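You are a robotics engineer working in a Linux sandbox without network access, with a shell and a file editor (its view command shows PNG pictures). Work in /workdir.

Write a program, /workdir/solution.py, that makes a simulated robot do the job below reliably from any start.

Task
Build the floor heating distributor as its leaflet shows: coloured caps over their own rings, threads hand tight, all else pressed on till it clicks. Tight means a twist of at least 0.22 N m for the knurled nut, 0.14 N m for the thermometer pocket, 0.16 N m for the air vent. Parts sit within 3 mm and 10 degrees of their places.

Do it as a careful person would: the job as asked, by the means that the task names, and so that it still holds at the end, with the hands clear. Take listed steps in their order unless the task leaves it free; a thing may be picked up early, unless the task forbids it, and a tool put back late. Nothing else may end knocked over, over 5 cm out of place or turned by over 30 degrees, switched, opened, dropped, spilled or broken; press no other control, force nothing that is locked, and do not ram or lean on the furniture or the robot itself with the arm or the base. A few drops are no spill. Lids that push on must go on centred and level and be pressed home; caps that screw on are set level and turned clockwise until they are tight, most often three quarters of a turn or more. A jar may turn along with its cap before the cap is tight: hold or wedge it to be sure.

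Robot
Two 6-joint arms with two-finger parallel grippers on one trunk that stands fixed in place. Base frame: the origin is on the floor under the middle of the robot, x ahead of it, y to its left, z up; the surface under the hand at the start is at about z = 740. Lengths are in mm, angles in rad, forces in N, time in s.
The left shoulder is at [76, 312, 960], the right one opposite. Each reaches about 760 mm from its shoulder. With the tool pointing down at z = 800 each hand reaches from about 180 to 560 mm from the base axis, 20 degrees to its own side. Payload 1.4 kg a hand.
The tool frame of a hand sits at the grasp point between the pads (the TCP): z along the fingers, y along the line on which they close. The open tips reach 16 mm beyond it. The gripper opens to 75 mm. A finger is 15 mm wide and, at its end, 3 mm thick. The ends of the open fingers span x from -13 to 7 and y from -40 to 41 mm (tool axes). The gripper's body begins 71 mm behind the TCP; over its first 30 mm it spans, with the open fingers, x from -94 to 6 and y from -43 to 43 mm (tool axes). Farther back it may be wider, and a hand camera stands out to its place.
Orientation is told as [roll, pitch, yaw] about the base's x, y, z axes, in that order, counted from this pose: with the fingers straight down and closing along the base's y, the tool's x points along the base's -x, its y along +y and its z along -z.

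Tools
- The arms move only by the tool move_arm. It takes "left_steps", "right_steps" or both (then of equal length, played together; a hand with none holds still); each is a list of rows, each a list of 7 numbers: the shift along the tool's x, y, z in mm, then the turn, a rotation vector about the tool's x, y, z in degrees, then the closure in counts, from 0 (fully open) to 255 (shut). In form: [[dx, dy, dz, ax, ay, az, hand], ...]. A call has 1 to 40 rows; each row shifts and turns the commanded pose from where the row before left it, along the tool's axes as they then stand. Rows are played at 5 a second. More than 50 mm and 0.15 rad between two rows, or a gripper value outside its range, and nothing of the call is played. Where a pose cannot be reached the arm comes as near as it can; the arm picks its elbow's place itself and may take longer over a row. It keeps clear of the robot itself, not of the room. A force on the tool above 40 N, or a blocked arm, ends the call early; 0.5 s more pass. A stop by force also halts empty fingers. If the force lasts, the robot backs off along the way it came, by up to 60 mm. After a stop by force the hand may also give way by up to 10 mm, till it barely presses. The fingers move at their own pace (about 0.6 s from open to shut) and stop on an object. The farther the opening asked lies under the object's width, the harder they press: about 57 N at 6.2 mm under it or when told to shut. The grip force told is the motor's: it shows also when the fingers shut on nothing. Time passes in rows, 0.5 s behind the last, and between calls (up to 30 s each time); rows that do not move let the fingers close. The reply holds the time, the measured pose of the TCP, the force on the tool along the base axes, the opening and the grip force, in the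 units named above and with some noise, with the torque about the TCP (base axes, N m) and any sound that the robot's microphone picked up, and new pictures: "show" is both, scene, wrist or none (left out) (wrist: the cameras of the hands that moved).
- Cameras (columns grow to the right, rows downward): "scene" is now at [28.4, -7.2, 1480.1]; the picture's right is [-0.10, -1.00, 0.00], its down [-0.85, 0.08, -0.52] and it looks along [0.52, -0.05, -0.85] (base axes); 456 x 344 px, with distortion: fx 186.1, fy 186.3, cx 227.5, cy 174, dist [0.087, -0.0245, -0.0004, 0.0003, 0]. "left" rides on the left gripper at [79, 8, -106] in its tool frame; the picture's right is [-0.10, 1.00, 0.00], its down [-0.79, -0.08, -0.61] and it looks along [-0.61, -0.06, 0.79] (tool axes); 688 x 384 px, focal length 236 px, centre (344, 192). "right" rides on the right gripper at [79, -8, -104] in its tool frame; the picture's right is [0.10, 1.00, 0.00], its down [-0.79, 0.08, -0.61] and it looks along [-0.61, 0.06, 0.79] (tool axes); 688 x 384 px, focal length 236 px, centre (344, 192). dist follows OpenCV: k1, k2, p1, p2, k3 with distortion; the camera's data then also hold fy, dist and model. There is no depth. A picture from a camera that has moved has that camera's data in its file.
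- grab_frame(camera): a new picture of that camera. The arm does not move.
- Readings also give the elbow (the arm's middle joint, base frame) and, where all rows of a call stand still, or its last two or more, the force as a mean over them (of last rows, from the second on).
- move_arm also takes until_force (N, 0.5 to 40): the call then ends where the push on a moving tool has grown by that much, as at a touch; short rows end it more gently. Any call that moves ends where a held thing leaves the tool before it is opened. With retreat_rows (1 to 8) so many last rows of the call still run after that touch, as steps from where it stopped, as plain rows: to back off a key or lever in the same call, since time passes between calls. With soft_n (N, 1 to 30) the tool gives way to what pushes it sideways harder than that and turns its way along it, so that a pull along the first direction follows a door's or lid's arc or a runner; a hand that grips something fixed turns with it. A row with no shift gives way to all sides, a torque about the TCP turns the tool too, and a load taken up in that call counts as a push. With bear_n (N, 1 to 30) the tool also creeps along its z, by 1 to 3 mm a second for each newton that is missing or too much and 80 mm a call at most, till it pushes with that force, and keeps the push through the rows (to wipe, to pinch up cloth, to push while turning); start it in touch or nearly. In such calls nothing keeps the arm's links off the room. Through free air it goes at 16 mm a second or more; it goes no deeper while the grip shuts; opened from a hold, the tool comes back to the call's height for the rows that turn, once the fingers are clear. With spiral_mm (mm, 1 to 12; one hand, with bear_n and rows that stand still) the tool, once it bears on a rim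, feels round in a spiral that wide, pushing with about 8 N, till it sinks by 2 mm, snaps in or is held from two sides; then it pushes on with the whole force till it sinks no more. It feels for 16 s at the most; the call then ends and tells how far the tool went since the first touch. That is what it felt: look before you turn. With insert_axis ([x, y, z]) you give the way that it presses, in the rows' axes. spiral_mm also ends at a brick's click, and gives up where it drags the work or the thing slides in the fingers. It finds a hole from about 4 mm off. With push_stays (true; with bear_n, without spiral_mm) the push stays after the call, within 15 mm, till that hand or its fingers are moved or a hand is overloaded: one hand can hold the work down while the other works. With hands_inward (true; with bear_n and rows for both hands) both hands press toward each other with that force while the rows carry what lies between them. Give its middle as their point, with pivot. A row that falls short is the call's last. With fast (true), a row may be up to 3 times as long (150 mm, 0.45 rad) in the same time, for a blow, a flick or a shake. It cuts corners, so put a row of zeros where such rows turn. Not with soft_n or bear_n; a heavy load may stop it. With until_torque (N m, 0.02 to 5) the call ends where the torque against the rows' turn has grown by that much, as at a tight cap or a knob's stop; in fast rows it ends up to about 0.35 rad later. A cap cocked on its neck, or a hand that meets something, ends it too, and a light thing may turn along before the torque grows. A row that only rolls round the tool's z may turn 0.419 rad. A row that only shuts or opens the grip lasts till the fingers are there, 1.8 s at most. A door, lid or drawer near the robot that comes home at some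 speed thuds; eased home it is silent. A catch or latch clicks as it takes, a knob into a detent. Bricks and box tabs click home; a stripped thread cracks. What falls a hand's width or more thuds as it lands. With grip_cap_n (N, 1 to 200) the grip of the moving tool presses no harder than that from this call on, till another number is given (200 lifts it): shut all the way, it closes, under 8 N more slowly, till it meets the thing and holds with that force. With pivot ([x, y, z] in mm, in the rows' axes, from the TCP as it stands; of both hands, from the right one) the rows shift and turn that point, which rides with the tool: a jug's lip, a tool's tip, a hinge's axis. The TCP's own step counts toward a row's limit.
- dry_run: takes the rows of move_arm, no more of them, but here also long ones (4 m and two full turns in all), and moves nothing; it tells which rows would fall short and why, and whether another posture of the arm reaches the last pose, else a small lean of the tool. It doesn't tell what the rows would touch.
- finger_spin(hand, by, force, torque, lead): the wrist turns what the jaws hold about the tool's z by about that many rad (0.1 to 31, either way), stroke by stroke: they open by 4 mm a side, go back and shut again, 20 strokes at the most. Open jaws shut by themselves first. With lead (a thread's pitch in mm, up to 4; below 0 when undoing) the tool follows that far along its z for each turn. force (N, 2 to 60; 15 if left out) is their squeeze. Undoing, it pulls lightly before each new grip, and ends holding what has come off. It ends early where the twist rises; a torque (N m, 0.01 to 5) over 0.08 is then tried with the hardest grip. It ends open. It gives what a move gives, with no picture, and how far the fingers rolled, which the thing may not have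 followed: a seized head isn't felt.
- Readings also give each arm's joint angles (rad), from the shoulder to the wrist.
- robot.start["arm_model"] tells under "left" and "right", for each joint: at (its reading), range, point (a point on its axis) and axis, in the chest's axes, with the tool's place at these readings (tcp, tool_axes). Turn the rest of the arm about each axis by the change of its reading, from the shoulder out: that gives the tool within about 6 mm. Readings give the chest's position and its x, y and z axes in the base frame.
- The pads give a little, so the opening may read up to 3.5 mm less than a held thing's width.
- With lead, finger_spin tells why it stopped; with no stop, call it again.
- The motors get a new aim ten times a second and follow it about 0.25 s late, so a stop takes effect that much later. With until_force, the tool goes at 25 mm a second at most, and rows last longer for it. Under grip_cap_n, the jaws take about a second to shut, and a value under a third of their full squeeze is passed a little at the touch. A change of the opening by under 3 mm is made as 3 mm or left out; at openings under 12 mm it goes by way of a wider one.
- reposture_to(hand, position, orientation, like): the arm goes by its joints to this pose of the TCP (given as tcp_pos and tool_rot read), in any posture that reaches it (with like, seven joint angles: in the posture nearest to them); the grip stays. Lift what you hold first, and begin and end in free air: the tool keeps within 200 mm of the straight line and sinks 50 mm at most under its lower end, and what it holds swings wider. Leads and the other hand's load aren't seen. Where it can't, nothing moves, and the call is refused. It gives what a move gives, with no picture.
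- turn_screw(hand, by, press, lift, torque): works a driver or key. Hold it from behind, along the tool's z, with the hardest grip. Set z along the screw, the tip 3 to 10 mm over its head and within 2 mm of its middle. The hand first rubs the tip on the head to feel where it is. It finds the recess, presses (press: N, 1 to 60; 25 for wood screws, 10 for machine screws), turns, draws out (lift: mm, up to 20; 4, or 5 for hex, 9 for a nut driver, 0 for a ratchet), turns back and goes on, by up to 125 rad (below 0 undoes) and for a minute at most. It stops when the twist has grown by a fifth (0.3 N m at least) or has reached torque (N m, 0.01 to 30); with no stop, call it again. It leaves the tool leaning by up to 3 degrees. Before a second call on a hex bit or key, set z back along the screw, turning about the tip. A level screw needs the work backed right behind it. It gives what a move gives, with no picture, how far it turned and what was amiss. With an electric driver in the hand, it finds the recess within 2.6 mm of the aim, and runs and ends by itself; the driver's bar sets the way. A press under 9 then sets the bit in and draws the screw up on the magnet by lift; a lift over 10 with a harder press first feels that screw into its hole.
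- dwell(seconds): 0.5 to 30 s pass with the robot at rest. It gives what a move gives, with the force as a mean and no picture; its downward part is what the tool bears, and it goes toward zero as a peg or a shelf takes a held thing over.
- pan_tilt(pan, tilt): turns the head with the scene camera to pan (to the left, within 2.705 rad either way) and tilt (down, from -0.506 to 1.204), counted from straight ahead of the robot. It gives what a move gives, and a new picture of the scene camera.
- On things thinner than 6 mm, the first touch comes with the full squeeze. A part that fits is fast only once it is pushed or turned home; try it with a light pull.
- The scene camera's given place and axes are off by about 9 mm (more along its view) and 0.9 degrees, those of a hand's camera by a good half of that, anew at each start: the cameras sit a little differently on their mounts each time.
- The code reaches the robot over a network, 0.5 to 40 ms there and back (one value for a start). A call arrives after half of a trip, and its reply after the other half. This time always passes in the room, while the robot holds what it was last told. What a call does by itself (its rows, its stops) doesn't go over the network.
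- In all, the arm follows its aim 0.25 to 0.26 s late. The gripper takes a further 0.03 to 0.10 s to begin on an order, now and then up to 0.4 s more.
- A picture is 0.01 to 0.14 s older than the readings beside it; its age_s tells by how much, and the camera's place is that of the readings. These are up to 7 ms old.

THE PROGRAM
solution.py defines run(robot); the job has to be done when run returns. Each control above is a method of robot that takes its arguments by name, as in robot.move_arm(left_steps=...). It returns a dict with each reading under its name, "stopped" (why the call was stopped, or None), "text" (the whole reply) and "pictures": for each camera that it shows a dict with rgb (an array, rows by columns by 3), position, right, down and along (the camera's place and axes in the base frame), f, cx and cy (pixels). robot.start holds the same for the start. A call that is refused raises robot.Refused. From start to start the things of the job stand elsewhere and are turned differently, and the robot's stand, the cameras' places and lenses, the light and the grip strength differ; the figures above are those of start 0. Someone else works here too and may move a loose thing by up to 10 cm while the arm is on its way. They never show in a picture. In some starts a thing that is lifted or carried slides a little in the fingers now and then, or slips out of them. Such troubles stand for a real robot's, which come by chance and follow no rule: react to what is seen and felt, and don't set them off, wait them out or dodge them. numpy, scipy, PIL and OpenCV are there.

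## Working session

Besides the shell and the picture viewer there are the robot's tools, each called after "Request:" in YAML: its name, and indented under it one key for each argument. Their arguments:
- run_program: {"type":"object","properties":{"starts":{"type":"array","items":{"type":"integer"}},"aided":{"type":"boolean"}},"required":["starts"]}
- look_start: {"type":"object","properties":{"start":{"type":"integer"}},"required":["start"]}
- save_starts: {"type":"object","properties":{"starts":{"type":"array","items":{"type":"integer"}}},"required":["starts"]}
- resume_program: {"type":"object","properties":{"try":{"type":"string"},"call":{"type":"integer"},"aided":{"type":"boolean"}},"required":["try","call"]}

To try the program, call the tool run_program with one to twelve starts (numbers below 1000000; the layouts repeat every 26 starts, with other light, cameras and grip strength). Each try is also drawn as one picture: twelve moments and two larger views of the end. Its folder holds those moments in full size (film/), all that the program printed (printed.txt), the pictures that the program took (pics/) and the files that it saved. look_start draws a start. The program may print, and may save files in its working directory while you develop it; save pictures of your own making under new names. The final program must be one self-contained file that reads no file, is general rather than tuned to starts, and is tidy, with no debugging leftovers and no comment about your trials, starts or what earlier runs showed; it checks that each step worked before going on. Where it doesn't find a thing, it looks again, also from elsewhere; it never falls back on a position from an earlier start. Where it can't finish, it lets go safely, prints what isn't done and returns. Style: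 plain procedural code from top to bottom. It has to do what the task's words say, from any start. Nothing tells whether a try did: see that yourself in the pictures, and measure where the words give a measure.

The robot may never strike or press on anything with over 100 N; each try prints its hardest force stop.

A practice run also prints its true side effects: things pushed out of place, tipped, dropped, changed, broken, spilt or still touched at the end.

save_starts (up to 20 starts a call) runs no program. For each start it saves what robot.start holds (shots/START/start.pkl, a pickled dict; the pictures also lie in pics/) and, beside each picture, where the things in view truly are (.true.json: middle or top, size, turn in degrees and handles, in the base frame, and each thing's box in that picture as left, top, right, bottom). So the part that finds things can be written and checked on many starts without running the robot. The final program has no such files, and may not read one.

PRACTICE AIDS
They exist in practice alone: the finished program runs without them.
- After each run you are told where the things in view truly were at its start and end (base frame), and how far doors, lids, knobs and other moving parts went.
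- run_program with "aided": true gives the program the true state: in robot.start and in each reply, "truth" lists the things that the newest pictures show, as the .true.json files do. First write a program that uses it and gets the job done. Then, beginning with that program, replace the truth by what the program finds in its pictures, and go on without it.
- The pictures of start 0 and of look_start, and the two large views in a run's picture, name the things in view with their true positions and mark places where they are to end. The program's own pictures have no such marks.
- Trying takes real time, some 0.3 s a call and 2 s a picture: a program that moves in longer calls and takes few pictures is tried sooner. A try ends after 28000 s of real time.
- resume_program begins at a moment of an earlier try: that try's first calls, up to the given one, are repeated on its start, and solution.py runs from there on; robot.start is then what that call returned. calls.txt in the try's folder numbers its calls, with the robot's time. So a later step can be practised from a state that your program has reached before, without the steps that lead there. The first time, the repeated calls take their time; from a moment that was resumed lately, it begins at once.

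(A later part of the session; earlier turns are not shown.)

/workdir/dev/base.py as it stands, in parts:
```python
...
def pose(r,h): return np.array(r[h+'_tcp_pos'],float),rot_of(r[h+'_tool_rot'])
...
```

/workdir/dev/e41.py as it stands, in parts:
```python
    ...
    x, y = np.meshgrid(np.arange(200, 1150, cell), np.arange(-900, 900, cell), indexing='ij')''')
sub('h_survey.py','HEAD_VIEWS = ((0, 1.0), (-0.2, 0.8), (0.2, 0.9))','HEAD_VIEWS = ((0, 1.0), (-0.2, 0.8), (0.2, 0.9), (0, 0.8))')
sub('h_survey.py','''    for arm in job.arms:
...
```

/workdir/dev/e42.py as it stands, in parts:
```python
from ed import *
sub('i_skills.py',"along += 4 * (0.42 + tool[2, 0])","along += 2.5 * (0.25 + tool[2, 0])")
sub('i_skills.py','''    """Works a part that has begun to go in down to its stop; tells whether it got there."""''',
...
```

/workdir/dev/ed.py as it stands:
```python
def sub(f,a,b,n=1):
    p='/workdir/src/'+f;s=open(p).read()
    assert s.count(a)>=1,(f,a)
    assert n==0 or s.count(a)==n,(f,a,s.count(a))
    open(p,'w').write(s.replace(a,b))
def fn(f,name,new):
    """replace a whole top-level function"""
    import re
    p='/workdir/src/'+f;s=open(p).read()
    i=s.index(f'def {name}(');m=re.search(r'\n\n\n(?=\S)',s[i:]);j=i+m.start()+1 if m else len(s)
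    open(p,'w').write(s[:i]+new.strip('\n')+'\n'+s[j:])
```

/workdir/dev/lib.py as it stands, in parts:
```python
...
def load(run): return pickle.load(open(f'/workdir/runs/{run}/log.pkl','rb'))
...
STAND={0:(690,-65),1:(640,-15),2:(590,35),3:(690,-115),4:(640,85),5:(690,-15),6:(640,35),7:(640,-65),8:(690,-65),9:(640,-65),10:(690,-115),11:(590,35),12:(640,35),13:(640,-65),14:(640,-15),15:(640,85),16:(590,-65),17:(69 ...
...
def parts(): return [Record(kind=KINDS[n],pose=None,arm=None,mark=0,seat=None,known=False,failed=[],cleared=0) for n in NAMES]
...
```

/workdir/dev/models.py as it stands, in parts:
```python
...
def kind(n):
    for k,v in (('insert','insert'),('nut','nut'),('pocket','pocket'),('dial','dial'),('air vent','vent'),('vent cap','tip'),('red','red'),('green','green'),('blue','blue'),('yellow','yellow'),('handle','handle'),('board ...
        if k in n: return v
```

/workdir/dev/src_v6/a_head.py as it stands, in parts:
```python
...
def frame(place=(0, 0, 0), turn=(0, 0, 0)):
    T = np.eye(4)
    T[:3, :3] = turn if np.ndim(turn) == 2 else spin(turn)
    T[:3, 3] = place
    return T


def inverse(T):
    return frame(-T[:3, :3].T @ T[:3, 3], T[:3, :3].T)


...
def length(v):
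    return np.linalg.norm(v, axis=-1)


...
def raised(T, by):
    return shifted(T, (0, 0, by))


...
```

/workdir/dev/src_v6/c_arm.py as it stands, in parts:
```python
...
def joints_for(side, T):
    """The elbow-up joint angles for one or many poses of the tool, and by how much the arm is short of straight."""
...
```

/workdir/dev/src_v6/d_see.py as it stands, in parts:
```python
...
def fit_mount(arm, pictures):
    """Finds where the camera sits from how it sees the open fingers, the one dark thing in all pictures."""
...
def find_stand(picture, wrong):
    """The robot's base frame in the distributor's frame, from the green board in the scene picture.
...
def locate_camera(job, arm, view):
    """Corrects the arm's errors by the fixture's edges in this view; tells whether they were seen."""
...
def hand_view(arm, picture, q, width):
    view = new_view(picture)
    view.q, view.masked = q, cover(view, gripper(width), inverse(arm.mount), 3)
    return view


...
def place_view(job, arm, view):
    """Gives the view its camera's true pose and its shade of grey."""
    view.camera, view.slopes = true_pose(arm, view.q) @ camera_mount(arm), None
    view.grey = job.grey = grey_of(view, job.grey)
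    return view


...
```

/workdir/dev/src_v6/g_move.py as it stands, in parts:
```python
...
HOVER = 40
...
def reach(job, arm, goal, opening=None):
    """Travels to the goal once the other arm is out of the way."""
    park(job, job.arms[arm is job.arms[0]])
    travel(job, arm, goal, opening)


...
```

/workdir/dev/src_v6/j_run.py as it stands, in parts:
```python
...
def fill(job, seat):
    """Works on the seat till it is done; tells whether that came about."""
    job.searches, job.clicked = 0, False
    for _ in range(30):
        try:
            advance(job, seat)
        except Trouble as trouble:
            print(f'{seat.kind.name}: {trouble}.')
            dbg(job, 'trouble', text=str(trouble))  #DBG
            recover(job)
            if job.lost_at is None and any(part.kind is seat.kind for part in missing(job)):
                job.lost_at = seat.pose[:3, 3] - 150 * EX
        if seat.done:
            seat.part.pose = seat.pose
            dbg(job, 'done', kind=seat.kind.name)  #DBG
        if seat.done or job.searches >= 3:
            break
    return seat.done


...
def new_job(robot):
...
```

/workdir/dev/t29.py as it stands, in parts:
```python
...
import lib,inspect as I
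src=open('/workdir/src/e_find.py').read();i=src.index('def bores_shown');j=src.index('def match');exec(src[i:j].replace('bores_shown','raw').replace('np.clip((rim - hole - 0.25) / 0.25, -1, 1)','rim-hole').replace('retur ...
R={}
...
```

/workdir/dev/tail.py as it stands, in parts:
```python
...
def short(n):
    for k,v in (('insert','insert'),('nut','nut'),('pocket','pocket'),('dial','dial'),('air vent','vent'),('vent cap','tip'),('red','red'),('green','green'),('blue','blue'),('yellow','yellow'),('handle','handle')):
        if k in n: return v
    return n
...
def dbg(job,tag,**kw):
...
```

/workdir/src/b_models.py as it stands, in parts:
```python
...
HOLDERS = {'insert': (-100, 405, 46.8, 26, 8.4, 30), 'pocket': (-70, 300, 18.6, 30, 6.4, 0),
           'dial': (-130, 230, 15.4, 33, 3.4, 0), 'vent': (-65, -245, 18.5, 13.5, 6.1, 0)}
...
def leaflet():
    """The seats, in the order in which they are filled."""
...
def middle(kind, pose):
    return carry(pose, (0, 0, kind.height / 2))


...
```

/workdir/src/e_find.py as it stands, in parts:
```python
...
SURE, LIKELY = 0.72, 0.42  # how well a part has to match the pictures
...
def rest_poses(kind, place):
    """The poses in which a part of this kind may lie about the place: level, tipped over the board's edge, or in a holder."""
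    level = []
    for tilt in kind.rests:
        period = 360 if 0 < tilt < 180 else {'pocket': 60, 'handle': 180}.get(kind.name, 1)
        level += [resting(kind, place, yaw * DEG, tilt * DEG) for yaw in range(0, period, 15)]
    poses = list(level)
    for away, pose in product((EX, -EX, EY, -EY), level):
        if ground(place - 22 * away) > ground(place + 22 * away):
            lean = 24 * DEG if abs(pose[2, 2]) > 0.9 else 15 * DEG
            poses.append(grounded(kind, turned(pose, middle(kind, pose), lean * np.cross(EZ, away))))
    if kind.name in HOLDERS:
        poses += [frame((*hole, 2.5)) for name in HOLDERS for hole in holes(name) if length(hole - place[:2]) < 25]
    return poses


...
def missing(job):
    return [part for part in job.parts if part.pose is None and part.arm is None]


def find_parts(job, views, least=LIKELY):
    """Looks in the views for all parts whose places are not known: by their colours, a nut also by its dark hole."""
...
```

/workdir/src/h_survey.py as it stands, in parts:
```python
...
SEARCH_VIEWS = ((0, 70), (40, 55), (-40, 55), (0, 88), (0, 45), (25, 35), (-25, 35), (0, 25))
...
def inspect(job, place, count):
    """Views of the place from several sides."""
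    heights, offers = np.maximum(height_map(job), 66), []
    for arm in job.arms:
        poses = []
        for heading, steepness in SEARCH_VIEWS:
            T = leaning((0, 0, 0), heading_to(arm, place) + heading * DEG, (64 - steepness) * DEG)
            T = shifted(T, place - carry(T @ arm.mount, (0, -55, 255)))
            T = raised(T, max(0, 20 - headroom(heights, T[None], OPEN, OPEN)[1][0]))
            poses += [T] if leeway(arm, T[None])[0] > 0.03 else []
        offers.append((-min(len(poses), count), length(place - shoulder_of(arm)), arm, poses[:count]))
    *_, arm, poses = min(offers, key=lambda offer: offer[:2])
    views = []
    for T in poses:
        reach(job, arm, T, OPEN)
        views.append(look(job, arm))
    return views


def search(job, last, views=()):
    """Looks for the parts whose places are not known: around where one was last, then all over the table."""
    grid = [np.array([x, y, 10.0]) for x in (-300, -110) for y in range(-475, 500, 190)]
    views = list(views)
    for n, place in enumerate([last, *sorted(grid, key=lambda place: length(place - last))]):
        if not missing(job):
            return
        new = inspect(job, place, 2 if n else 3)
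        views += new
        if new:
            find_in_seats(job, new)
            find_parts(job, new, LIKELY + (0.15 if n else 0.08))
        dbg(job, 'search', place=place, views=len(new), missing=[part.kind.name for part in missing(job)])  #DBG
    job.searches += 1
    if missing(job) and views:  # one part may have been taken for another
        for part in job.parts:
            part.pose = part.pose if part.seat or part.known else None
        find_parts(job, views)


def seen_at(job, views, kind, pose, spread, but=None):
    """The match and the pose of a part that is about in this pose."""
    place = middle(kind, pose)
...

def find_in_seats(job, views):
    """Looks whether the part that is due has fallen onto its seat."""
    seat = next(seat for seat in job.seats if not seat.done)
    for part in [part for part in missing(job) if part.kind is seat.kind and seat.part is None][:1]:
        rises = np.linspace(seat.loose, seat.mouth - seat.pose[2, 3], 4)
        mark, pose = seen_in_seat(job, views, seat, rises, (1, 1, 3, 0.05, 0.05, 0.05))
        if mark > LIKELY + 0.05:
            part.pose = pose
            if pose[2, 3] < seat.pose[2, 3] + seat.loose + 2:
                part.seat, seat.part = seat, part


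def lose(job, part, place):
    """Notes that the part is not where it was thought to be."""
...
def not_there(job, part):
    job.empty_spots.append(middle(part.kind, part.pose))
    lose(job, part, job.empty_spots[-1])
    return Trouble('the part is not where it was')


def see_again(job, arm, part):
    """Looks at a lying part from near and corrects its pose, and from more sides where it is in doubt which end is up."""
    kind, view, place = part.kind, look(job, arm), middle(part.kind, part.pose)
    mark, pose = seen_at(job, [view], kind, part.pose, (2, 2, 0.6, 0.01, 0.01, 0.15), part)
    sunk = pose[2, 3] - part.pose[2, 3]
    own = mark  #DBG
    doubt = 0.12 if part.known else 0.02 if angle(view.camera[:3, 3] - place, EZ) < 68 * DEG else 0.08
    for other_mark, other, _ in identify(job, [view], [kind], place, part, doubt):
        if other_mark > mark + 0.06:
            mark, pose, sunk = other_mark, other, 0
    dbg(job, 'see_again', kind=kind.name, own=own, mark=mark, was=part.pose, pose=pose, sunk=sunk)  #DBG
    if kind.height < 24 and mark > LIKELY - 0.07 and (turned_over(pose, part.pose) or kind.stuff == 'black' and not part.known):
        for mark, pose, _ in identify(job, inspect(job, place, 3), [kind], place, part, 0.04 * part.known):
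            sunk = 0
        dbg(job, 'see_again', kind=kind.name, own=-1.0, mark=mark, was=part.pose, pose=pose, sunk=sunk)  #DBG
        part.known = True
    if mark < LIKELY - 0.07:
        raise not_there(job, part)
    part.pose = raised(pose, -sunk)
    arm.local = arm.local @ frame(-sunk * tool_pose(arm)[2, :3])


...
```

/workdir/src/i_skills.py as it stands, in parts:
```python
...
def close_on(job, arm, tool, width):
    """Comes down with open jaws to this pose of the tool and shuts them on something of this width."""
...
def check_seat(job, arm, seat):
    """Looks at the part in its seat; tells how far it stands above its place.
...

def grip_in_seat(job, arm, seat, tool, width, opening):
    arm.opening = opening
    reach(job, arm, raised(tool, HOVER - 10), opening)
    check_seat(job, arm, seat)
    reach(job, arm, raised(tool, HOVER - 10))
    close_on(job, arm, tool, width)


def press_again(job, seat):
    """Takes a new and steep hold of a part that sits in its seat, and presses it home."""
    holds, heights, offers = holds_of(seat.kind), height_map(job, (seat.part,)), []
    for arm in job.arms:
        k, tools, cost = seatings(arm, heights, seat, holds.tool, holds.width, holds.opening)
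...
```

```bash
cd /workdir/dev; ls ../shots | tr '\n' ' '; ls ../runs | grep -E '^02[4-7]' | tr '\n' ' '; cat rec.py | head -60; cat tail.py; ls ../runs/027_start1017; ls ../runs/027_start1017/pics | head -60 | tr '\n' ' '
```

```text
0 1 10 1000 1001 1002 1003 1004 1005 1006 1007 1008 1009 1010 1011 1012 1013 1014 1015 1016 1017 1018 1019 1020 1021 1023 11 12 13 14 15 16 17 18 19 2 20 200 201 202 203 204 205 206 207 208 209 21 210 211 212 213 214 215 216 217 218 219 22 220 221 222 223 224 225 226 227 228 229 23 230 231 232 233 234 235 236 237 238 239 24 240 241 242 243 244 245 246 247 248 249 25 250 251 252 253 254 255 256 257 258 259 3 4 5 6 7 8 9 025_start43 025_start48 025_start49 025_start50 025_start62 025_start64 025_start65 025_start68 025_start70 025_start72 025_start75 025_start77 026_start1000 026_start1001 026_start1002 026_start1003 026_start1004 026_start1005 026_start1006 026_start1007 026_start1008 026_start1009 026_start1010 026_start1011 027_start1012 027_start1013 027_start1014 027_start1015 027_start1016 027_start1017 027_start1018 027_start1019 027_start1020 027_start1021 027_start1023 027_start1024 import pickle,sys,time,numpy as np
class Rec:
    """logs every call, without the pixels"""
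    def __init__(s,robot,verbose=False):
        s.r=robot;s.start=robot.start;s.Refused=robot.Refused;s.n=0;s.last=robot.start;s.f=open('log.pkl','wb');s.put('start',{},robot.start);s.truth=[];s.time=0;s.limit=1e9
    def put(s,n,kw,r):
        r=dict(r);r['pictures']={c:{k:v for k,v in p.items() if k!='rgb'} for c,p in r.get('pictures',{}).items()};pickle.dump((n,kw,r),s.f);s.f.flush()
    def note(s,tag,x): pickle.dump(('note',tag,x),s.f);s.f.flush()
    def __getattr__(s,n):
        def f(**kw):
            r=getattr(s.r,n)(**kw);s.n+=1;s.put(n,kw,r);s.last=r;s.time=r.get('time_s',s.time)
            for l in r['text'].splitlines():
                if l.startswith('heard'): print(f'{s.time:6.1f} #{s.n}',l,flush=True)
            if s.time>s.limit: raise TimeoutError
            if n=='grab_frame': s.truth=r.get('truth',[])
            return r
        return f
def read_log(run):
    f=open(f'/workdir/runs/{run}/log.pkl','rb');out=[]
    while True:
        try: out.append(pickle.load(f))
        except (EOFError,pickle.UnpicklingError): return out

import os,traceback
np.set_printoptions(precision=2,suppress=True,linewidth=250)
def short(n):
    for k,v in (('insert','insert'),('nut','nut'),('pocket','pocket'),('dial','dial'),('air vent','vent'),('vent cap','tip'),('red','red'),('green','green'),('blue','blue'),('yellow','yellow'),('handle','handle')):
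        if k in n: return v
    return n
def brief(v):
    if isinstance(v,np.ndarray) and v.shape==(4,4): return f'{v[:3,3].round(1)}t{np.degrees(np.arccos(np.clip(v[2,2],-1,1))):.0f}h{np.degrees(np.arctan2(v[1,2],v[0,2])):.0f}'
    if isinstance(v,(float,np.floating)): return f'{v:.2f}'
    return str(v)
def truths(job):
    off=np.r_[np.round((inverse(job.arms[0].stand)[:2,3]-(40,35))/50)*50+(40,35),749]
    return [(short(t['name']),np.array(t['centre'])-off,t.get('tilt'),t.get('yaw')) for t in job.robot.truth]
JOBS=[None]
def dbg(job,tag,**kw):
    job=JOBS[0]=job or JOBS[0]
    r=job.robot
    if not hasattr(r,'note'): return
    r.note(tag,dict(kw,call=r.n,t=r.time))
    if tag in('look','travel') and not (tag=='travel' and (length(kw['miss'][:3])>4 or kw['legs']>1)): return
    if tag=='found':
        for n,P,m in kw['parts']: print('   ',n,brief(P),'%.2f'%m)
        return
    line=' '.join(f'{k}={brief(v)}' for k,v in kw.items() if not(tag=='see_hold' and k in('before','hold')) and not(tag=='close_on' and k=='tool'))
    if tag=='see_hold': line+=f" d={middle(KINDS[kw['kind']],kw['hold'])-middle(KINDS[kw['kind']],kw['before'])} a={angle(kw['hold'][:3,2],kw['before'][:3,2])/DEG:.1f}"
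    if tag in('see_hold','see_again','check_seat','axis_of'):
        k=KINDS[kw['kind']];P=kw.get('pose') if tag!='check_seat' else next(s for s in job.seats if s.kind is k and not s.done).pose
        c=[(length(x-middle(k,P)),x,t,y) for n,x,t,y in truths(job) if n==k.name]
        if c: d,x,t,y=min(c,key=lambda c:c[0]);line+=f' TRUE-EST={(x-middle(k,P)).round(1)} t{t} y{y}'
    print(f'{r.time:6.1f} #{r.n} {tag}',line,flush=True)
main=run
def run(robot):
    sys.stdout=open('out.txt','w');robot=Rec(robot);t0=time.time()
    try: main(robot)
    except Exception: traceback.print_exc(file=sys.stdout)
    print('END',robot.time,'real',round(time.time()-t0),'cpu',round(time.process_time()),flush=True)
calls.txt
film
film.png
pics
printed.txt
solution.py
000_left.json 000_left.png 000_right.json 000_right.png 000_scene.json 000_scene.png 003_scene.json 003_scene.png 005_left.json 005_left.png 008_left.json 008_left.png 010_left.json 010_left.png 012_left.json 012_left.png 015_left.json 015_left.png 017_left.json 017_left.png 019_left.json 019_left.png 022_left.json 022_left.png 024_left.json 024_left.png 026_left.json 026_left.png 029_left.json 029_left.png 032_scene.json 032_scene.png 034_right.json 034_right.png 037_right.json 037_right.png 039_right.json 039_right.png 041_right.json 041_right.png 044_right.json 044_right.png 046_right.json 046_right.png 048_right.json 048_right.png 051_right.json 051_right.png 053_right.json 053_right.png 055_right.json 055_right.png 058_right.json 058_right.png 062_right.json 062_right.png 064_right.json 064_right.png 067_right.json 067_right.png 
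```

```bash
cd /workdir; cat src/f_plan.py
```

```text
# ------------------------------------------------------------------------- where the hand has room

CELL, MAP_CORNER, MAP_SIZE = 2.0, np.array([-720.0, -900.0]), (500, 900)


def hand_points():
    """Points on the hand's skin: x, y, z in the tool's axes, and how y grows with the held width and the opening."""
    points = []
    sections = np.array([(16, 3, -4, 1.2), *FINGER, (-70, 9, -62, 26)])[::-1]
    for z in (16, 13, 8, 2, -4, -11, -18, -25, -32, -39, -46, -54, -62):
        near, thick = (np.interp(z, sections[:, 0], column) for column in sections.T[1::2])
        for x in (near, np.interp(z, (-54, 13, 16), (-94, -7, -4))):
            for side in (1, -1):
                points += [(x, 0, z, side / 2, 0), (x, side * thick, z, 0, side / 2)]
                points += [(x, side * thick / 2, z, side / 4, side / 4)] if thick > 7 else []
    profile = [(x, -69) for x in np.linspace(-96, 9, 8)] + [(-96, -54), *product((-96, 9), (-86, -103))]
    points += [(x, y, z, 0, 0) for x, z in profile for y in np.linspace(-52, 52, 9)]
    points += [(x, y, z, 0, 0) for x, z in ((-85, -135), (-85, -175), (30, -104), (50, -102)) for y in (-24, -8, 8, 24)]
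    camera = frame((79.3, 0, -106.3), -37.7 * DEG * EY)
    return np.array(points + [(*carry(camera, (x, y, z)), 0, 0) for x in (-15, 0, 15) for z in (-18, 7)
                              for y in (-24, -8, 8, 24)], np.float32)


HAND = hand_points()


def height_map(job, but=()):
    """How high things stand on the table: grown by a little, and by a good margin."""
    pieces = FIXTURE.pieces + block('leaflet', 160, 300, -900, 900, 0, 400) + block('cloth', -420, 160, 630, 900, 0, 115)
    for part in job.parts:
        if part.pose is not None and not any(part is other for other in but):
            pieces = pieces + moved(part.kind.shape.pieces, part.pose)
    heights = np.full(MAP_SIZE, TABLE, np.float32)
    for corners in sorted((np.vstack(piece[1:]) for piece in pieces), key=lambda corners: corners[:, 2].max()):
        cells = ((corners[:, 1::-1] - MAP_CORNER[::-1]) / CELL * 8).round().astype(np.int32)
        cv2.fillConvexPoly(heights, cv2.convexHull(cells), float(corners[:, 2].max()), shift=3)
    return np.stack([cv2.dilate(heights, cv2.getStructuringElement(cv2.MORPH_ELLIPSE, (size, size))) for size in (3, 9)])


def headroom(heights, tools, width, opening, points=HAND):
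    """For each pose of the tool, how far the hand stays above each of the two height maps."""
    jaw = tools[:, :3, 1:2]
    axes = np.concatenate([tools[:, :3, :3], jaw * np.reshape(width, (-1, 1, 1)), jaw * np.reshape(opening, (-1, 1, 1))], 2)
    places = (axes.reshape(-1, 5).astype(np.float32) @ points.T).reshape(len(tools), 3, len(points))
    places += tools[:, :3, 3:].astype(np.float32)
    i, j = (np.clip((places[:, k] - np.float32(MAP_CORNER[k] - CELL / 2)) / CELL, 0, MAP_SIZE[k] - 1).astype(np.int32)
            for k in (0, 1))
    cells = i * MAP_SIZE[1] + j
    return [(places[:, 2] - layer.take(cells)).min(1) for layer in heights]


def leeway(arm, tools):
    """For each pose of the tool, how far the arm stays from its joints' ends and, at 200 mm a rad, from the trunk."""
    tools = inverse(foot(arm)) @ tools
    q, bend = joints_for(arm.side, tools)
    read = q - arm.errors[:6]
    left = np.minimum(np.minimum(q, read) - JOINT_LOW, JOINT_HIGH - np.maximum(q, read)).min(1) - 0.04
    left = np.minimum(left, (bend - max(arm.errors[2], 0) - 0.32) / 2)
    skin = np.array([(*WRIST, 1), (79, 8 * arm.side, -106, 1), (-44, 0, -100, 1), (0, 0, 0, 1)])
    heading, pitch = -arm.side * q[:, 0], q[:, 1:4].sum(1)
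    x, y, z = (tools[:, :3] @ skin.T).transpose(1, 2, 0)
    last = (np.sin(pitch) * np.cos(heading), np.sin(pitch) * np.sin(heading), np.cos(pitch))
    x, y, z = (np.vstack([c, c[0] - 74 * along]) for c, along in zip((x, y, z), last))
    box = np.hypot(np.maximum(x - 187, 0), np.maximum(z - 866, 0))
    post = np.hypot(np.maximum(np.hypot(x - 60, y - 300 * arm.side) - 83, 0), np.maximum(z - 958, 0))
    apart = np.minimum(box, post) - np.array([[20], [16], [62], [30], [45]]) - 12
    return np.minimum(left, apart.min(0) / 200)


def awkwardness(arm, heights, tools, width, opening, lift):
    """A cost for coming down to each pose of the tool from so much higher; infinite where that can't be done."""
    width, opening = np.broadcast_to(width, len(tools)), np.broadcast_to(opening, len(tools))
    left = leeway(arm, tools)
    ok = np.flatnonzero(left > 0)
    left[ok] = np.minimum(left[ok], leeway(arm, frame(lift * EZ) @ tools[ok]))
    ok, cost = np.flatnonzero(left > 0), np.full(len(tools), np.inf)
    for batch in np.split(ok, np.arange(1500, len(ok), 1500)):
        near, wide = headroom(heights, tools[batch], width[batch], opening[batch])
        cost[batch] = np.where(near > 1.5, 0.12 * np.maximum(5 - near, 0) + 0.35 * (wide < 1), np.inf)
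    return cost + 1.5 * np.maximum(0.2 - left, 0) + 1.2 * abs(tools[:, 2, 1]) + 0.15 * (1 + tools[:, 2, 2])


# ------------------------------------------------------------------------ how parts can be held

# Where the jaws may take a part: a point, the axis of the part along which they close, width, opening and a cost.
ROUND_GRIPS = {
    'insert': [(38, EY, 13.2, 32, 0), (12, EY, 14.6, 34, 0.2), (30, EZ, 60, 73, 0.5)],
    'nut': [(11.5, EY, 34, 47, 0), (7, EY, 34, 47, 0.05)],
    **{colour: [(12.5, EY, 36, 49, 0), (9, EY, 36, 49, 0.05)] for colour in COLOURS},
    'pocket': [(35, EY, 24, 38, 0), (38.5, EY, 24, 38, 0.1), (15, EY, 11.2, 36, 0.3), (21, EZ, 42, 55, 0.3)],
    'dial': [(37.5, EY, 41.4, 54, 0), (18, EY, 5.4, 52, 0.3)],
    'vent': [(37, EY, 31.6, 45, 0), (33, EZ, 66, 75, 0.6)],
    'tip': [(10.5, EY, 16.6, 30, 0), (8, EY, 16.6, 30, 0.02), (5.5, EY, 16.6, 30, 0.1)]}
GRIPS = {name: [(height * EZ, *rest) for height, *rest in grips] for name, grips in ROUND_GRIPS.items()}
GRIPS['handle'] = [(14 * EZ, EY, 59.4, 73, 0), (9 * EZ, EX, 17.6, 31, 0.1), ((0, 22, 13.9), EZ, 20.2, 36, 0.3),
                   ((0, 26, 13.9), EZ, 20.2, 36, 0.4)]
PADS = (((-1, 0, 9), 0), ((-1, 0, 12), 0.15))  # points of the pads in the tool's axes, with a cost
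# In tight places: shifts of the hand along the tool's x and z, and by how much less the jaws open.
SQUEEZES = [(x, z, less) for x in (-4.5, 0, 3) for z in (0, -2.5) for less in (0, 5)]
PITCHES = sorted({*range(0, 360, 6), *range(51, 360, 90)})
# The tilts in which a part may be set down, with a cost for those in which it may roll or topple.
PLACINGS = {'insert': {0: 0.1, 81: 0.4}, 'pocket': {75: 0.05, 90: 0, 180: 0.1}, 'dial': {60: 0.2, 90: 0.4, 180: 0},
            'vent': {90: 0.2}, 'handle': {0: 0, 90: 0}, **{name: {0: 0, 90: 0.7, 180: 0} for name in ('nut', 'tip', *COLOURS)}}
TIPPING = 0.02  # the cost of each degree by which a part tips into its rest


def inside(shape, points, margin):
    return any(((points @ planes[:, :3].T - planes[:, 3]).max(1) < margin).any() for planes in shape.planes)


def holds_of(kind):
    """All ways to hold the kind of part: the tool's pose in the part's axes, width, opening and cost."""
    if kind.holds is None:
        rows, inner = [], HAND[HAND[:, 3] ** 2 == 0.25]
        for n, ((point, jaw, width, opening, cost), (pad, extra)) in enumerate(product(GRIPS[kind.name], PADS)):
            for sign, pitch in product((1, -1) if jaw[2] else (1,), [0] if jaw[2] and kind.name != 'handle' else PITCHES):
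                tool = frame(point, sign * np.cross(EY, jaw) * np.pi / 2) @ leaning((0, 0, 0), 0, pitch * DEG) @ frame(-np.array(pad))
                if not inside(kind.shape, carry(tool, inner[:, :3] + inner[:, 3:4] * (width + 5) * EY), 1.2):
                    rows.append((tool, width, opening, cost + extra, n))
        kind.holds = Record(**dict(zip(('tool', 'width', 'opening', 'cost', 'grip'), map(np.array, zip(*rows)))))
    return kind.holds


def spins_of(kind, step):
    """The turns about its own axis that leave a part as it is."""
    return np.array([frame(turn=a * DEG * EZ) for a in range(0, 360, 180 if kind.name == 'handle' else step)])


def pairings(poses, spins, tools, slant):
    """Those poses of a part, spins and holds that bring the fingers down on it with the jaws about level."""
    spun = poses[:, None] @ spins
    down, jaw = (spun[:, :, 2, :3] @ tools[:, :3, k].T for k in (2, 1))
    i, j, k = np.nonzero((down < -0.42) & (abs(jaw) < slant))
    return i, k, spun[i, j] @ tools[k]


def seatings(arm, heights, seat, tools, width, opening):
    """The ways to bring a part that is held in one of these ways to its seat: hold, tool's pose and cost."""
    _, k, poses = pairings(raised(seat.pose, seat.loose * (seat.twist > 0))[None], spins_of(seat.kind, 5), tools, 0.2)
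    k, poses = k[poses[:, 2, 0] < 0], poses[poses[:, 2, 0] < 0]
    lift = seat.clear + 5 - seat.pose[2, 3] - seat.loose
    cost = awkwardness(arm, heights, poses, np.take(width, k), np.take(opening, k), lift)
    cost += 5 * np.maximum(0.08 - leeway(arm, frame(lift * EZ) @ poses), 0)  # an outstretched arm aims badly
    away = unit(seat.pose[:2, 3] - shoulder_of(arm)[:2])
    return k, poses, cost + 0.6 * abs(poses[:, :2, 1] @ away) + 0.8 * seat.clicks * (1 + poses[:, 2, 2])


def free_spots(kind, heights):
    """Places on the board and the table where the part has room to lie."""
    flat = ((heights[0] <= 0) & (heights[1] == cv2.erode(heights[0], np.ones((5, 5))))).astype(np.uint8)
    x, y = (np.indices(MAP_SIZE).T * CELL + MAP_CORNER).T
    space = cv2.distanceTransform(flat, cv2.DIST_L2, 3) * CELL * ((x > BENCH[0] + 65) & (x < -60) & (abs(y) < 520))
    spots = []
    while space.max() > 0.8 * kind.reach and len(spots) < 70:
        at = np.unravel_index(np.minimum(space, 90).argmax(), MAP_SIZE)
        spots.append((x[at], y[at], heights[0][at], space[at]))
        cv2.circle(space, at[::-1], int(52 / CELL), 0, -1)
    return np.array(spots).reshape(-1, 4)


def rests_of(kind):
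    """The poses in which the part may be set down on a floor at the origin, and their costs."""
    rests = [(resting(kind, (100, 0), yaw * DEG, tilt * DEG), cost) for tilt, cost in PLACINGS[kind.name].items()
             for yaw in range(0, 360 if tilt % 180 else 180 if kind.name == 'handle' else 1, 15)]
    return np.array([shifted(pose, -100 * EX) for pose, _ in rests]), np.array([cost for _, cost in rests])


def slants_of(kind):
    """By how many degrees the part may be off its rest when it is let go."""
    return (0, -6, 6, -12, 12) if kind.height <= 24 else (0,)


def new_plan(job, part, seat, but=()):
    """What it costs to get the part to its seat, from each way in which each arm can hold it."""
    plan = Record(part=part, seat=seat, heights=height_map(job, (part, *but)), spots=None)
    holds = holds_of(part.kind)
    plan.held = np.full((2, len(holds.cost)), np.inf)
    for arm, costs in zip(job.arms, plan.held):
        k, _, cost = seatings(arm, plan.heights, seat, holds.tool, holds.width, holds.opening)
        np.minimum.at(costs, k, cost)
    return plan


def add_detours(job, plan):
    """Extends the plan by setting the part down and taking it anew, as often as that helps."""
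    kind, holds = plan.part.kind, holds_of(plan.part.kind)
    plan.spots, (plan.rests, extra) = free_spots(kind, plan.heights), rests_of(kind)
    i, k, tools = pairings(plan.rests, spins_of(kind, 15), holds.tool, 0.2)
    clear = headroom(np.zeros((1, *MAP_SIZE), np.float32), tools, holds.width[k], holds.opening[k], HAND[::3])[0] > -5
    i, k, tools, links = i[clear], k[clear], tools[clear], [np.zeros((3, 0))]
    for n, spot in enumerate(plan.spots):
        for a, arm in enumerate(job.arms):
            if length(spot[:2] - shoulder_of(arm)[:2]) < 620:
                cost = awkwardness(arm, plan.heights, frame(spot[:3]) @ tools, holds.width[k], holds.opening[k], 40)
                links.append(np.array([n * len(extra) + i, a * len(holds.cost) + k, cost])[:, cost < np.inf])
    rest, hold, cost = np.hstack(links)
    rest, hold = rest.astype(int), hold.astype(int)
    setting = (1 + extra + 0.008 * np.maximum(70 - plan.spots[:, 3:], 0)).ravel()
    slant = 16.2 * np.array([unlike(holds.tool, tool) for tool in holds.tool])
    tipping = np.where((holds.grip[:, None] == holds.grip) & (slant < max(slants_of(kind)) + 1), TIPPING * slant, np.inf)
    for _ in range(6):
        lying, placing = np.full(len(setting), np.inf), np.full(plan.held.size, np.inf)
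        np.minimum.at(lying, rest, setting[rest] + cost + (holds.cost + plan.held).ravel()[hold])
        np.minimum.at(placing, hold, cost + lying[rest])
        plan.held = np.minimum(plan.held, (placing.reshape(2, 1, -1) + tipping).min(2))
    plan.lying = lying.reshape(-1, len(extra))


def unlike(poses, pose):
    """How differently the poses are turned than this one, in units of about 16 degrees."""
    return length((poses - pose)[:, :3, :3].reshape(-1, 9)) / 0.4


def choose_grasp(job, plan, near=None):
    """The best way to take the part from where it lies; one close to the grasp named as near is preferred."""
    holds, best = holds_of(plan.part.kind), Record(cost=np.inf, awkward=np.inf)
    _, k, tools = pairings(plan.part.pose[None], spins_of(plan.part.kind, 5), holds.tool, 0.55)
    for (x, z, less), (arm, held) in product([(0, 0, 0), *SQUEEZES], zip(job.arms, plan.held)):
        makeshift = bool(x or z or less)
        if makeshift and (plan.spots is None or best.awkward < 0.9 and not best.makeshift):
            break
        ok = held[k] < np.inf
        j, poses = k[ok], tools[ok] @ frame((x, 0, z))
        awkward = awkwardness(arm, plan.heights, poses, holds.width[j], holds.opening[j] - less, 40)
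        cost = awkward + holds.cost[j] + held[j] + 0.5 * makeshift + 0.03 * (abs(x) + less - 2 * z)
        cost += 0.15 * abs(poses[:, :2, 1] @ unit(plan.part.pose[:2, 3] - shoulder_of(arm)[:2]))
        for failed in plan.part.failed:
            cost += 0.7 * np.exp(-unlike(poses, failed))
        if near:
            cost += 0.3 * np.minimum(unlike(poses, near.tool) + (arm is not near.arm), 1)
        if len(cost) and cost.min() < best.cost:
            n = cost.argmin()
            best = Record(cost=cost[n], awkward=awkward[n], makeshift=makeshift, arm=arm, tool=poses[n],
                          width=holds.width[j[n]], opening=holds.opening[j[n]] - less)
    return best


def choose_seating(arm, plan):
    """The cost and the part's pose at the seat, for the part as the arm now holds it."""
    _, tools, cost = seatings(arm, plan.heights, plan.seat, inverse(arm.hold)[None], [arm.span], [arm.opening])
    return (cost.min(), tools[cost.argmin()] @ arm.hold) if len(cost) else (np.inf, None)


def choose_place(arm, plan):
    """Where to set down the part as the arm now holds it: the cost, the tool's pose and the pose in which it then rests."""
    kind, best, here = plan.part.kind, (np.inf, None, None), tool_pose(arm)
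    for slant in slants_of(kind):
        hold = turned(arm.hold, PADS[0][0], slant * DEG * EY)
        i, _, tools = pairings(plan.rests, spins_of(kind, 5), inverse(hold)[None], 0.5)
        rests = tools @ hold
        tools[:, 2, 3] -= ((tools @ arm.hold)[:, 2] @ np.c_[kind.corners, np.ones(len(kind.corners))].T).min(1)
        for spot, lying in zip(plan.spots, np.minimum(plan.lying, 50)):
            cost = lying[i] + TIPPING * abs(slant) + length(spot[:2] - here[:2, 3]) / 3000
            ok = np.flatnonzero(cost < best[0])
            cost = cost[ok] + awkwardness(arm, plan.heights, frame(spot[:3]) @ tools[ok], arm.span, arm.opening, 40)
            if len(ok) and cost.min() < best[0]:
                n = ok[cost.argmin()]
                best = cost.min(), shifted(tools[n], spot[:3]), shifted(rests[n], spot[:3])
    return best
```

```bash
cd /workdir/dev; cat > q5.py <<'E'
from lib import *
from PIL import Image
def survey_views(run):
    cache=f'/tmp/sv_{run}.pkl'
    if os.path.exists(cache): return pickle.load(open(cache,'rb'))
    s=int(run.split('start')[1]);st=pickle.load(open(f'/workdir/shots/{s}/start.pkl','rb'))
    job=new_job(Record(start=st));given={}
    cam=lambda p: frame(p['position'],np.array([p['right'],p['down'],p['along']]).T)
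    for arm in job.arms: given[arm.name]=inverse(arm.read)@cam(st['pictures'][arm.name])
    fs=sorted(glob.glob(f'/workdir/runs/{run}/pics/*.png'),key=lambda f:int(os.path.basename(f).split('_')[0]))
    out=[];shots={'left':[],'right':[]};stand=None
    for f in fs:
        n,c=os.path.basename(f)[:-4].split('_');n=int(n)
        if n==0: continue
        if len(shots['right'])>=11 or (shots['right'] and c=='left'): break
        p=json.load(open(f[:-3]+'json'));p['rgb']=np.array(Image.open(f).convert('RGB'))
        if c=='scene': stand=find_stand(p,None);continue
        arm=job.arms[c=='right'];T=cam(p)@inverse(given[c]);u,_,vt=np.linalg.svd(T[:3,:3]);T[:3,:3]=u@vt
        q=joints_for(arm.side,T)[0];shots[c].append((n,p,q))
        if len(shots[c])==7:
            arm.stand=stand;fit_mount(arm,[x[1] for x in shots[c]]);V=[hand_view(arm,p,q,75) for n,p,q in shots[c]]
            for k in (0,1,6,5,2,3,4): locate_camera(job,arm,V[k])
            arm.local=np.eye(4)
            out+=[place_view(job,arm,v) for v in V]
        elif len(shots[c])>7:
            arm.local=np.eye(4);v=hand_view(arm,p,q,75);locate_camera(job,arm,v);out.append(place_view(job,arm,v))
    for v in out: v.slopes=None
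    pickle.dump(out,open(cache,'wb'));return out
def truth(s):
    seen={}
    for c in ['scene','left','right']:
        for t in json.load(open(f'/workdir/shots/{s}/pics/000_{c}.true.json'))['things']: seen[(t['name'],tuple(t['centre']))]=t
    off=np.r_[STAND[s%26],749]
    return [(short(t['name']),np.array(t['centre'])-off,t.get('tilt')) for t in seen.values()]
if __name__=='__main__':
  for run in sys.argv[1:]:
    s=int(run.split('start')[1]);V=survey_views(run);T=truth(s)
    job=Record(parts=parts(),seats=leaflet(),empty_spots=[]);t0=time.time();find_parts(job,V);bad=[]
    def err(k,P):
        c=[(length(x-middle(k,P)),t) for n,x,t in T if n==k.name];return min(c,key=lambda c:c[0]) if c else (-1,None)
    for p in job.parts:
        if p.pose is None: bad.append(p.kind.name+' missing');continue
        d,t=err(p.kind,p.pose);tl=np.degrees(np.arccos(np.clip(p.pose[2,2],-1,1)))
        if d>4 or t is not None and abs(t-tl)>12: bad.append(f'{p.kind.name} d{d:.0f} t{tl:.0f}/{t} m{p.mark:.2f}')
    D=[(m,err(k,P)[0]) for m,P,k in job.found if k.name=='dial'];N=[(m,err(k,P)[0]) for m,P,k in job.found if k.name=='nut']
    print(run,len(V),'%.0fs'%(time.time()-t0),'dial true %.2f false %.2f'%(max([m for m,d in D if d<5],default=0),max([m for m,d in D if d>12],default=0)),'nut min %.2f false %.2f'%(min([p.mark for p in job.parts if p.kind.name=='nut']),max([m for m,d in N if d>12],default=0)),bad,flush=True)
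E
R=$(ls ../runs | grep -E '^02[67]' | grep -v 1024); (OMP_NUM_THREADS=1 python3 q5.py $(echo "$R" | head -12) > /tmp/a.txt 2>&1 &) ; OMP_NUM_THREADS=1 timeout 560 python3 q5.py $(echo "$R" | tail -11) > /tmp/b.txt 2>&1; sleep 15; cat /tmp/a.txt /tmp/b.txt
```

```text
026_start1000 22 17s dial true 0.65 false 0.34 nut min 0.72 false 0.20 []
026_start1001 22 24s dial true 0.57 false 0.47 nut min 0.75 false 0.46 []
026_start1002 22 16s dial true 0.72 false 0.00 nut min 0.79 false 0.29 []
026_start1003 22 24s dial true 0.59 false 0.31 nut min 0.66 false 0.32 []
026_start1004 22 21s dial true 0.66 false 0.35 nut min 0.71 false 0.30 []
026_start1005 22 19s dial true 0.66 false 0.36 nut min 0.75 false 0.21 []
026_start1006 22 25s dial true 0.47 false 0.34 nut min 0.78 false 0.22 ['insert d89 t0/0 m0.72', 'insert d173 t0/0 m0.68']
026_start1007 22 22s dial true 0.68 false 0.28 nut min 0.61 false 0.31 ['pocket d4 t87/90 m0.75']
026_start1008 22 19s dial true 0.64 false 0.43 nut min 0.78 false 0.28 []
026_start1009 22 23s dial true 0.66 false 0.30 nut min 0.67 false 0.44 []
026_start1010 22 23s dial true 0.72 false 0.33 nut min 0.84 false 0.39 []
027_start1012 22 17s dial true 0.68 false 0.33 nut min 0.80 false 0.35 ['insert d64 t2/2 m0.73']
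027_start1013 22 21s dial true 0.71 false 0.32 nut min 0.77 false 0.37 ['insert d60 t0/0 m0.76']
027_start1014 22 21s dial true 0.70 false 0.32 nut min 0.74 false 0.21 []
027_start1015 22 18s dial true 0.69 false 0.38 nut min 0.78 false 0.22 ['pocket d4 t76/90 m0.84']
027_start1016 22 20s dial true 0.69 false 0.40 nut min 0.80 false 0.17 ['pocket d1 t90/76 m0.50']
027_start1017 22 32s dial true 0.50 false 0.33 nut min 0.00 false 0.36 ['nut missing', 'pocket d6 t76/75 m0.66']
027_start1018 22 22s dial true 0.54 false 0.29 nut min 0.69 false 0.27 []
027_start1019 22 25s dial true 0.50 false 0.35 nut min 0.67 false 0.36 []
027_start1020 22 20s dial true 0.52 false 0.30 nut min 0.73 false 0.00 []
027_start1021 22 24s dial true 0.66 false 0.35 nut min 0.80 false 0.30 []
027_start1023 22 23s dial true 0.59 false 0.38 nut min 0.71 false 0.33 ['insert d3 t103/81 m0.55']
```

```bash
cd /workdir/dev; cp -r ../src src_v7; PYTHONPATH=. python3 - <<'E'
from ed import *
sub('h_survey.py',"        for heading, steepness in SEARCH_VIEWS:","        for heading, steepness in np.roll(SEARCH_VIEWS, -job.searches, 0):")
fn('h_survey.py','search','''def search(job, last, views=()):
    """Looks for the parts whose places are not known: around where one was last, then all over the table.

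    After each search in vain, the next one looks from other sides and is content with less."""
    grid = [np.array([x, y, 10.0]) for x in (-300, -110) for y in range(-475, 500, 190)]
    views, least = list(views), LIKELY - 0.025 * job.searches
    for n, place in enumerate([last, *sorted(grid, key=lambda place: length(place - last))]):
        if not missing(job):
            return
        new = inspect(job, place, 2 if n else 3)
        views += new
        if new:
            find_in_seats(job, new, LIKELY + 0.05)
            find_parts(job, new, least + (0.15 if n else 0.08))
        dbg(job, 'search', place=place, views=len(new), missing=[part.kind.name for part in missing(job)])  #DBG
    job.searches += 1
    if missing(job) and views:  # one part may have been taken for another
        for part in job.parts:
            part.pose = part.pose if part.seat or part.known else None
        find_parts(job, views, least)
        find_in_seats(job, views, least - 0.12)
''')
sub('h_survey.py','def find_in_seats(job, views):','def find_in_seats(job, views, least):')
sub('h_survey.py',"        if mark > LIKELY + 0.05:\n            part.pose = pose","        if mark > least:\n            part.pose = pose")
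sub('h_survey.py',"    if mark < LIKELY - 0.07:\n        raise not_there(job, part)","    if mark < LIKELY - 0.07 - 0.025 * job.searches:\n        raise not_there(job, part)")
sub('j_run.py',"job.searches >= 3","job.searches >= 4")
fn('i_skills.py','grip_in_seat','''def grip_in_seat(job, arm, seat, tool, width, opening):
    arm.opening = opening
    reach(job, arm, raised(tool, HOVER - 10), opening)
    check_seat(job, arm, seat)
    reach(job, arm, raised(tool, HOVER - 10))
    try:
        close_on(job, arm, tool, width)
    except Trouble:
        if arm.width < width - 6:
            lose(job, seat.part, seat.pose[:3, 3])
        raise
''')
sub('e_find.py','''    """The poses in which a part of this kind may lie about the place: level, tipped over the board's edge, or in a holder."""''','''    """The poses in which a part of this kind may lie about the place: level, tipped over the board's edge, on or in a holder."""''')
sub('e_find.py','''    if kind.name in HOLDERS:
        poses +=''','''    for x, y, half, height, *_ in HOLDERS.values():
        poses += [raised(pose, height) for pose in level if abs(place[:2] - (x, y)).max() < half]
    if kind.name in HOLDERS:
        poses +=''')
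E
cat ed.py; R=$(ls ../runs | grep -E '^02[67]' | grep -v 1024); (OMP_NUM_THREADS=1 python3 q5.py $(echo "$R" | head -12) > /tmp/a2.txt 2>&1 &) ; OMP_NUM_THREADS=1 timeout 560 python3 q5.py $(echo "$R" | tail -11) > /tmp/b2.txt 2>&1; sleep 15; cat /tmp/a2.txt /tmp/b2.txt
```

```text
def sub(f,a,b,n=1):
    p='/workdir/src/'+f;s=open(p).read()
    assert s.count(a)>=1,(f,a)
    assert n==0 or s.count(a)==n,(f,a,s.count(a))
    open(p,'w').write(s.replace(a,b))
def fn(f,name,new):
    """replace a whole top-level function"""
    import re
    p='/workdir/src/'+f;s=open(p).read()
    i=s.index(f'def {name}(');m=re.search(r'\n\n\n(?=\S)',s[i:]);j=i+m.start()+1 if m else len(s)
    open(p,'w').write(s[:i]+new.strip('\n')+'\n'+s[j:])
026_start1000 22 18s dial true 0.65 false 0.34 nut min 0.72 false 0.20 []
026_start1001 22 23s dial true 0.57 false 0.47 nut min 0.75 false 0.46 []
026_start1002 22 15s dial true 0.72 false 0.00 nut min 0.79 false 0.29 []
026_start1003 22 22s dial true 0.59 false 0.31 nut min 0.66 false 0.32 []
026_start1004 22 20s dial true 0.66 false 0.35 nut min 0.71 false 0.30 []
026_start1005 22 20s dial true 0.66 false 0.36 nut min 0.75 false 0.21 []
026_start1006 22 25s dial true 0.47 false 0.34 nut min 0.78 false 0.22 ['insert d89 t0/0 m0.72', 'insert d173 t0/0 m0.68']
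026_start1007 22 22s dial true 0.68 false 0.28 nut min 0.61 false 0.31 ['pocket d4 t87/90 m0.75']
026_start1008 22 19s dial true 0.64 false 0.43 nut min 0.78 false 0.28 []
026_start1009 22 24s dial true 0.66 false 0.30 nut min 0.67 false 0.44 []
026_start1010 22 22s dial true 0.72 false 0.33 nut min 0.84 false 0.39 []
026_start1011 22 23s dial true 0.54 false 0.41 nut min 0.73 false 0.26 []
027_start1012 22 18s dial true 0.68 false 0.33 nut min 0.80 false 0.35 ['insert d64 t2/2 m0.73']
027_start1013 22 21s dial true 0.71 false 0.32 nut min 0.77 false 0.37 ['insert d60 t0/0 m0.76']
027_start1014 22 20s dial true 0.70 false 0.32 nut min 0.74 false 0.21 []
027_start1015 22 18s dial true 0.69 false 0.38 nut min 0.78 false 0.22 ['pocket d4 t76/90 m0.84']
027_start1016 22 20s dial true 0.69 false 0.40 nut min 0.80 false 0.17 ['pocket d1 t90/76 m0.50']
027_start1017 22 30s dial true 0.50 false 0.33 nut min 0.00 false 0.36 ['nut missing', 'pocket d6 t76/75 m0.66']
027_start1018 22 22s dial true 0.54 false 0.29 nut min 0.69 false 0.27 []
027_start1019 22 25s dial true 0.50 false 0.35 nut min 0.67 false 0.36 []
027_start1020 22 22s dial true 0.52 false 0.30 nut min 0.73 false 0.37 []
027_start1021 22 24s dial true 0.66 false 0.35 nut min 0.80 false 0.30 []
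027_start1023 22 25s dial true 0.59 false 0.38 nut min 0.71 false 0.33 ['insert d3 t103/81 m0.55']
```

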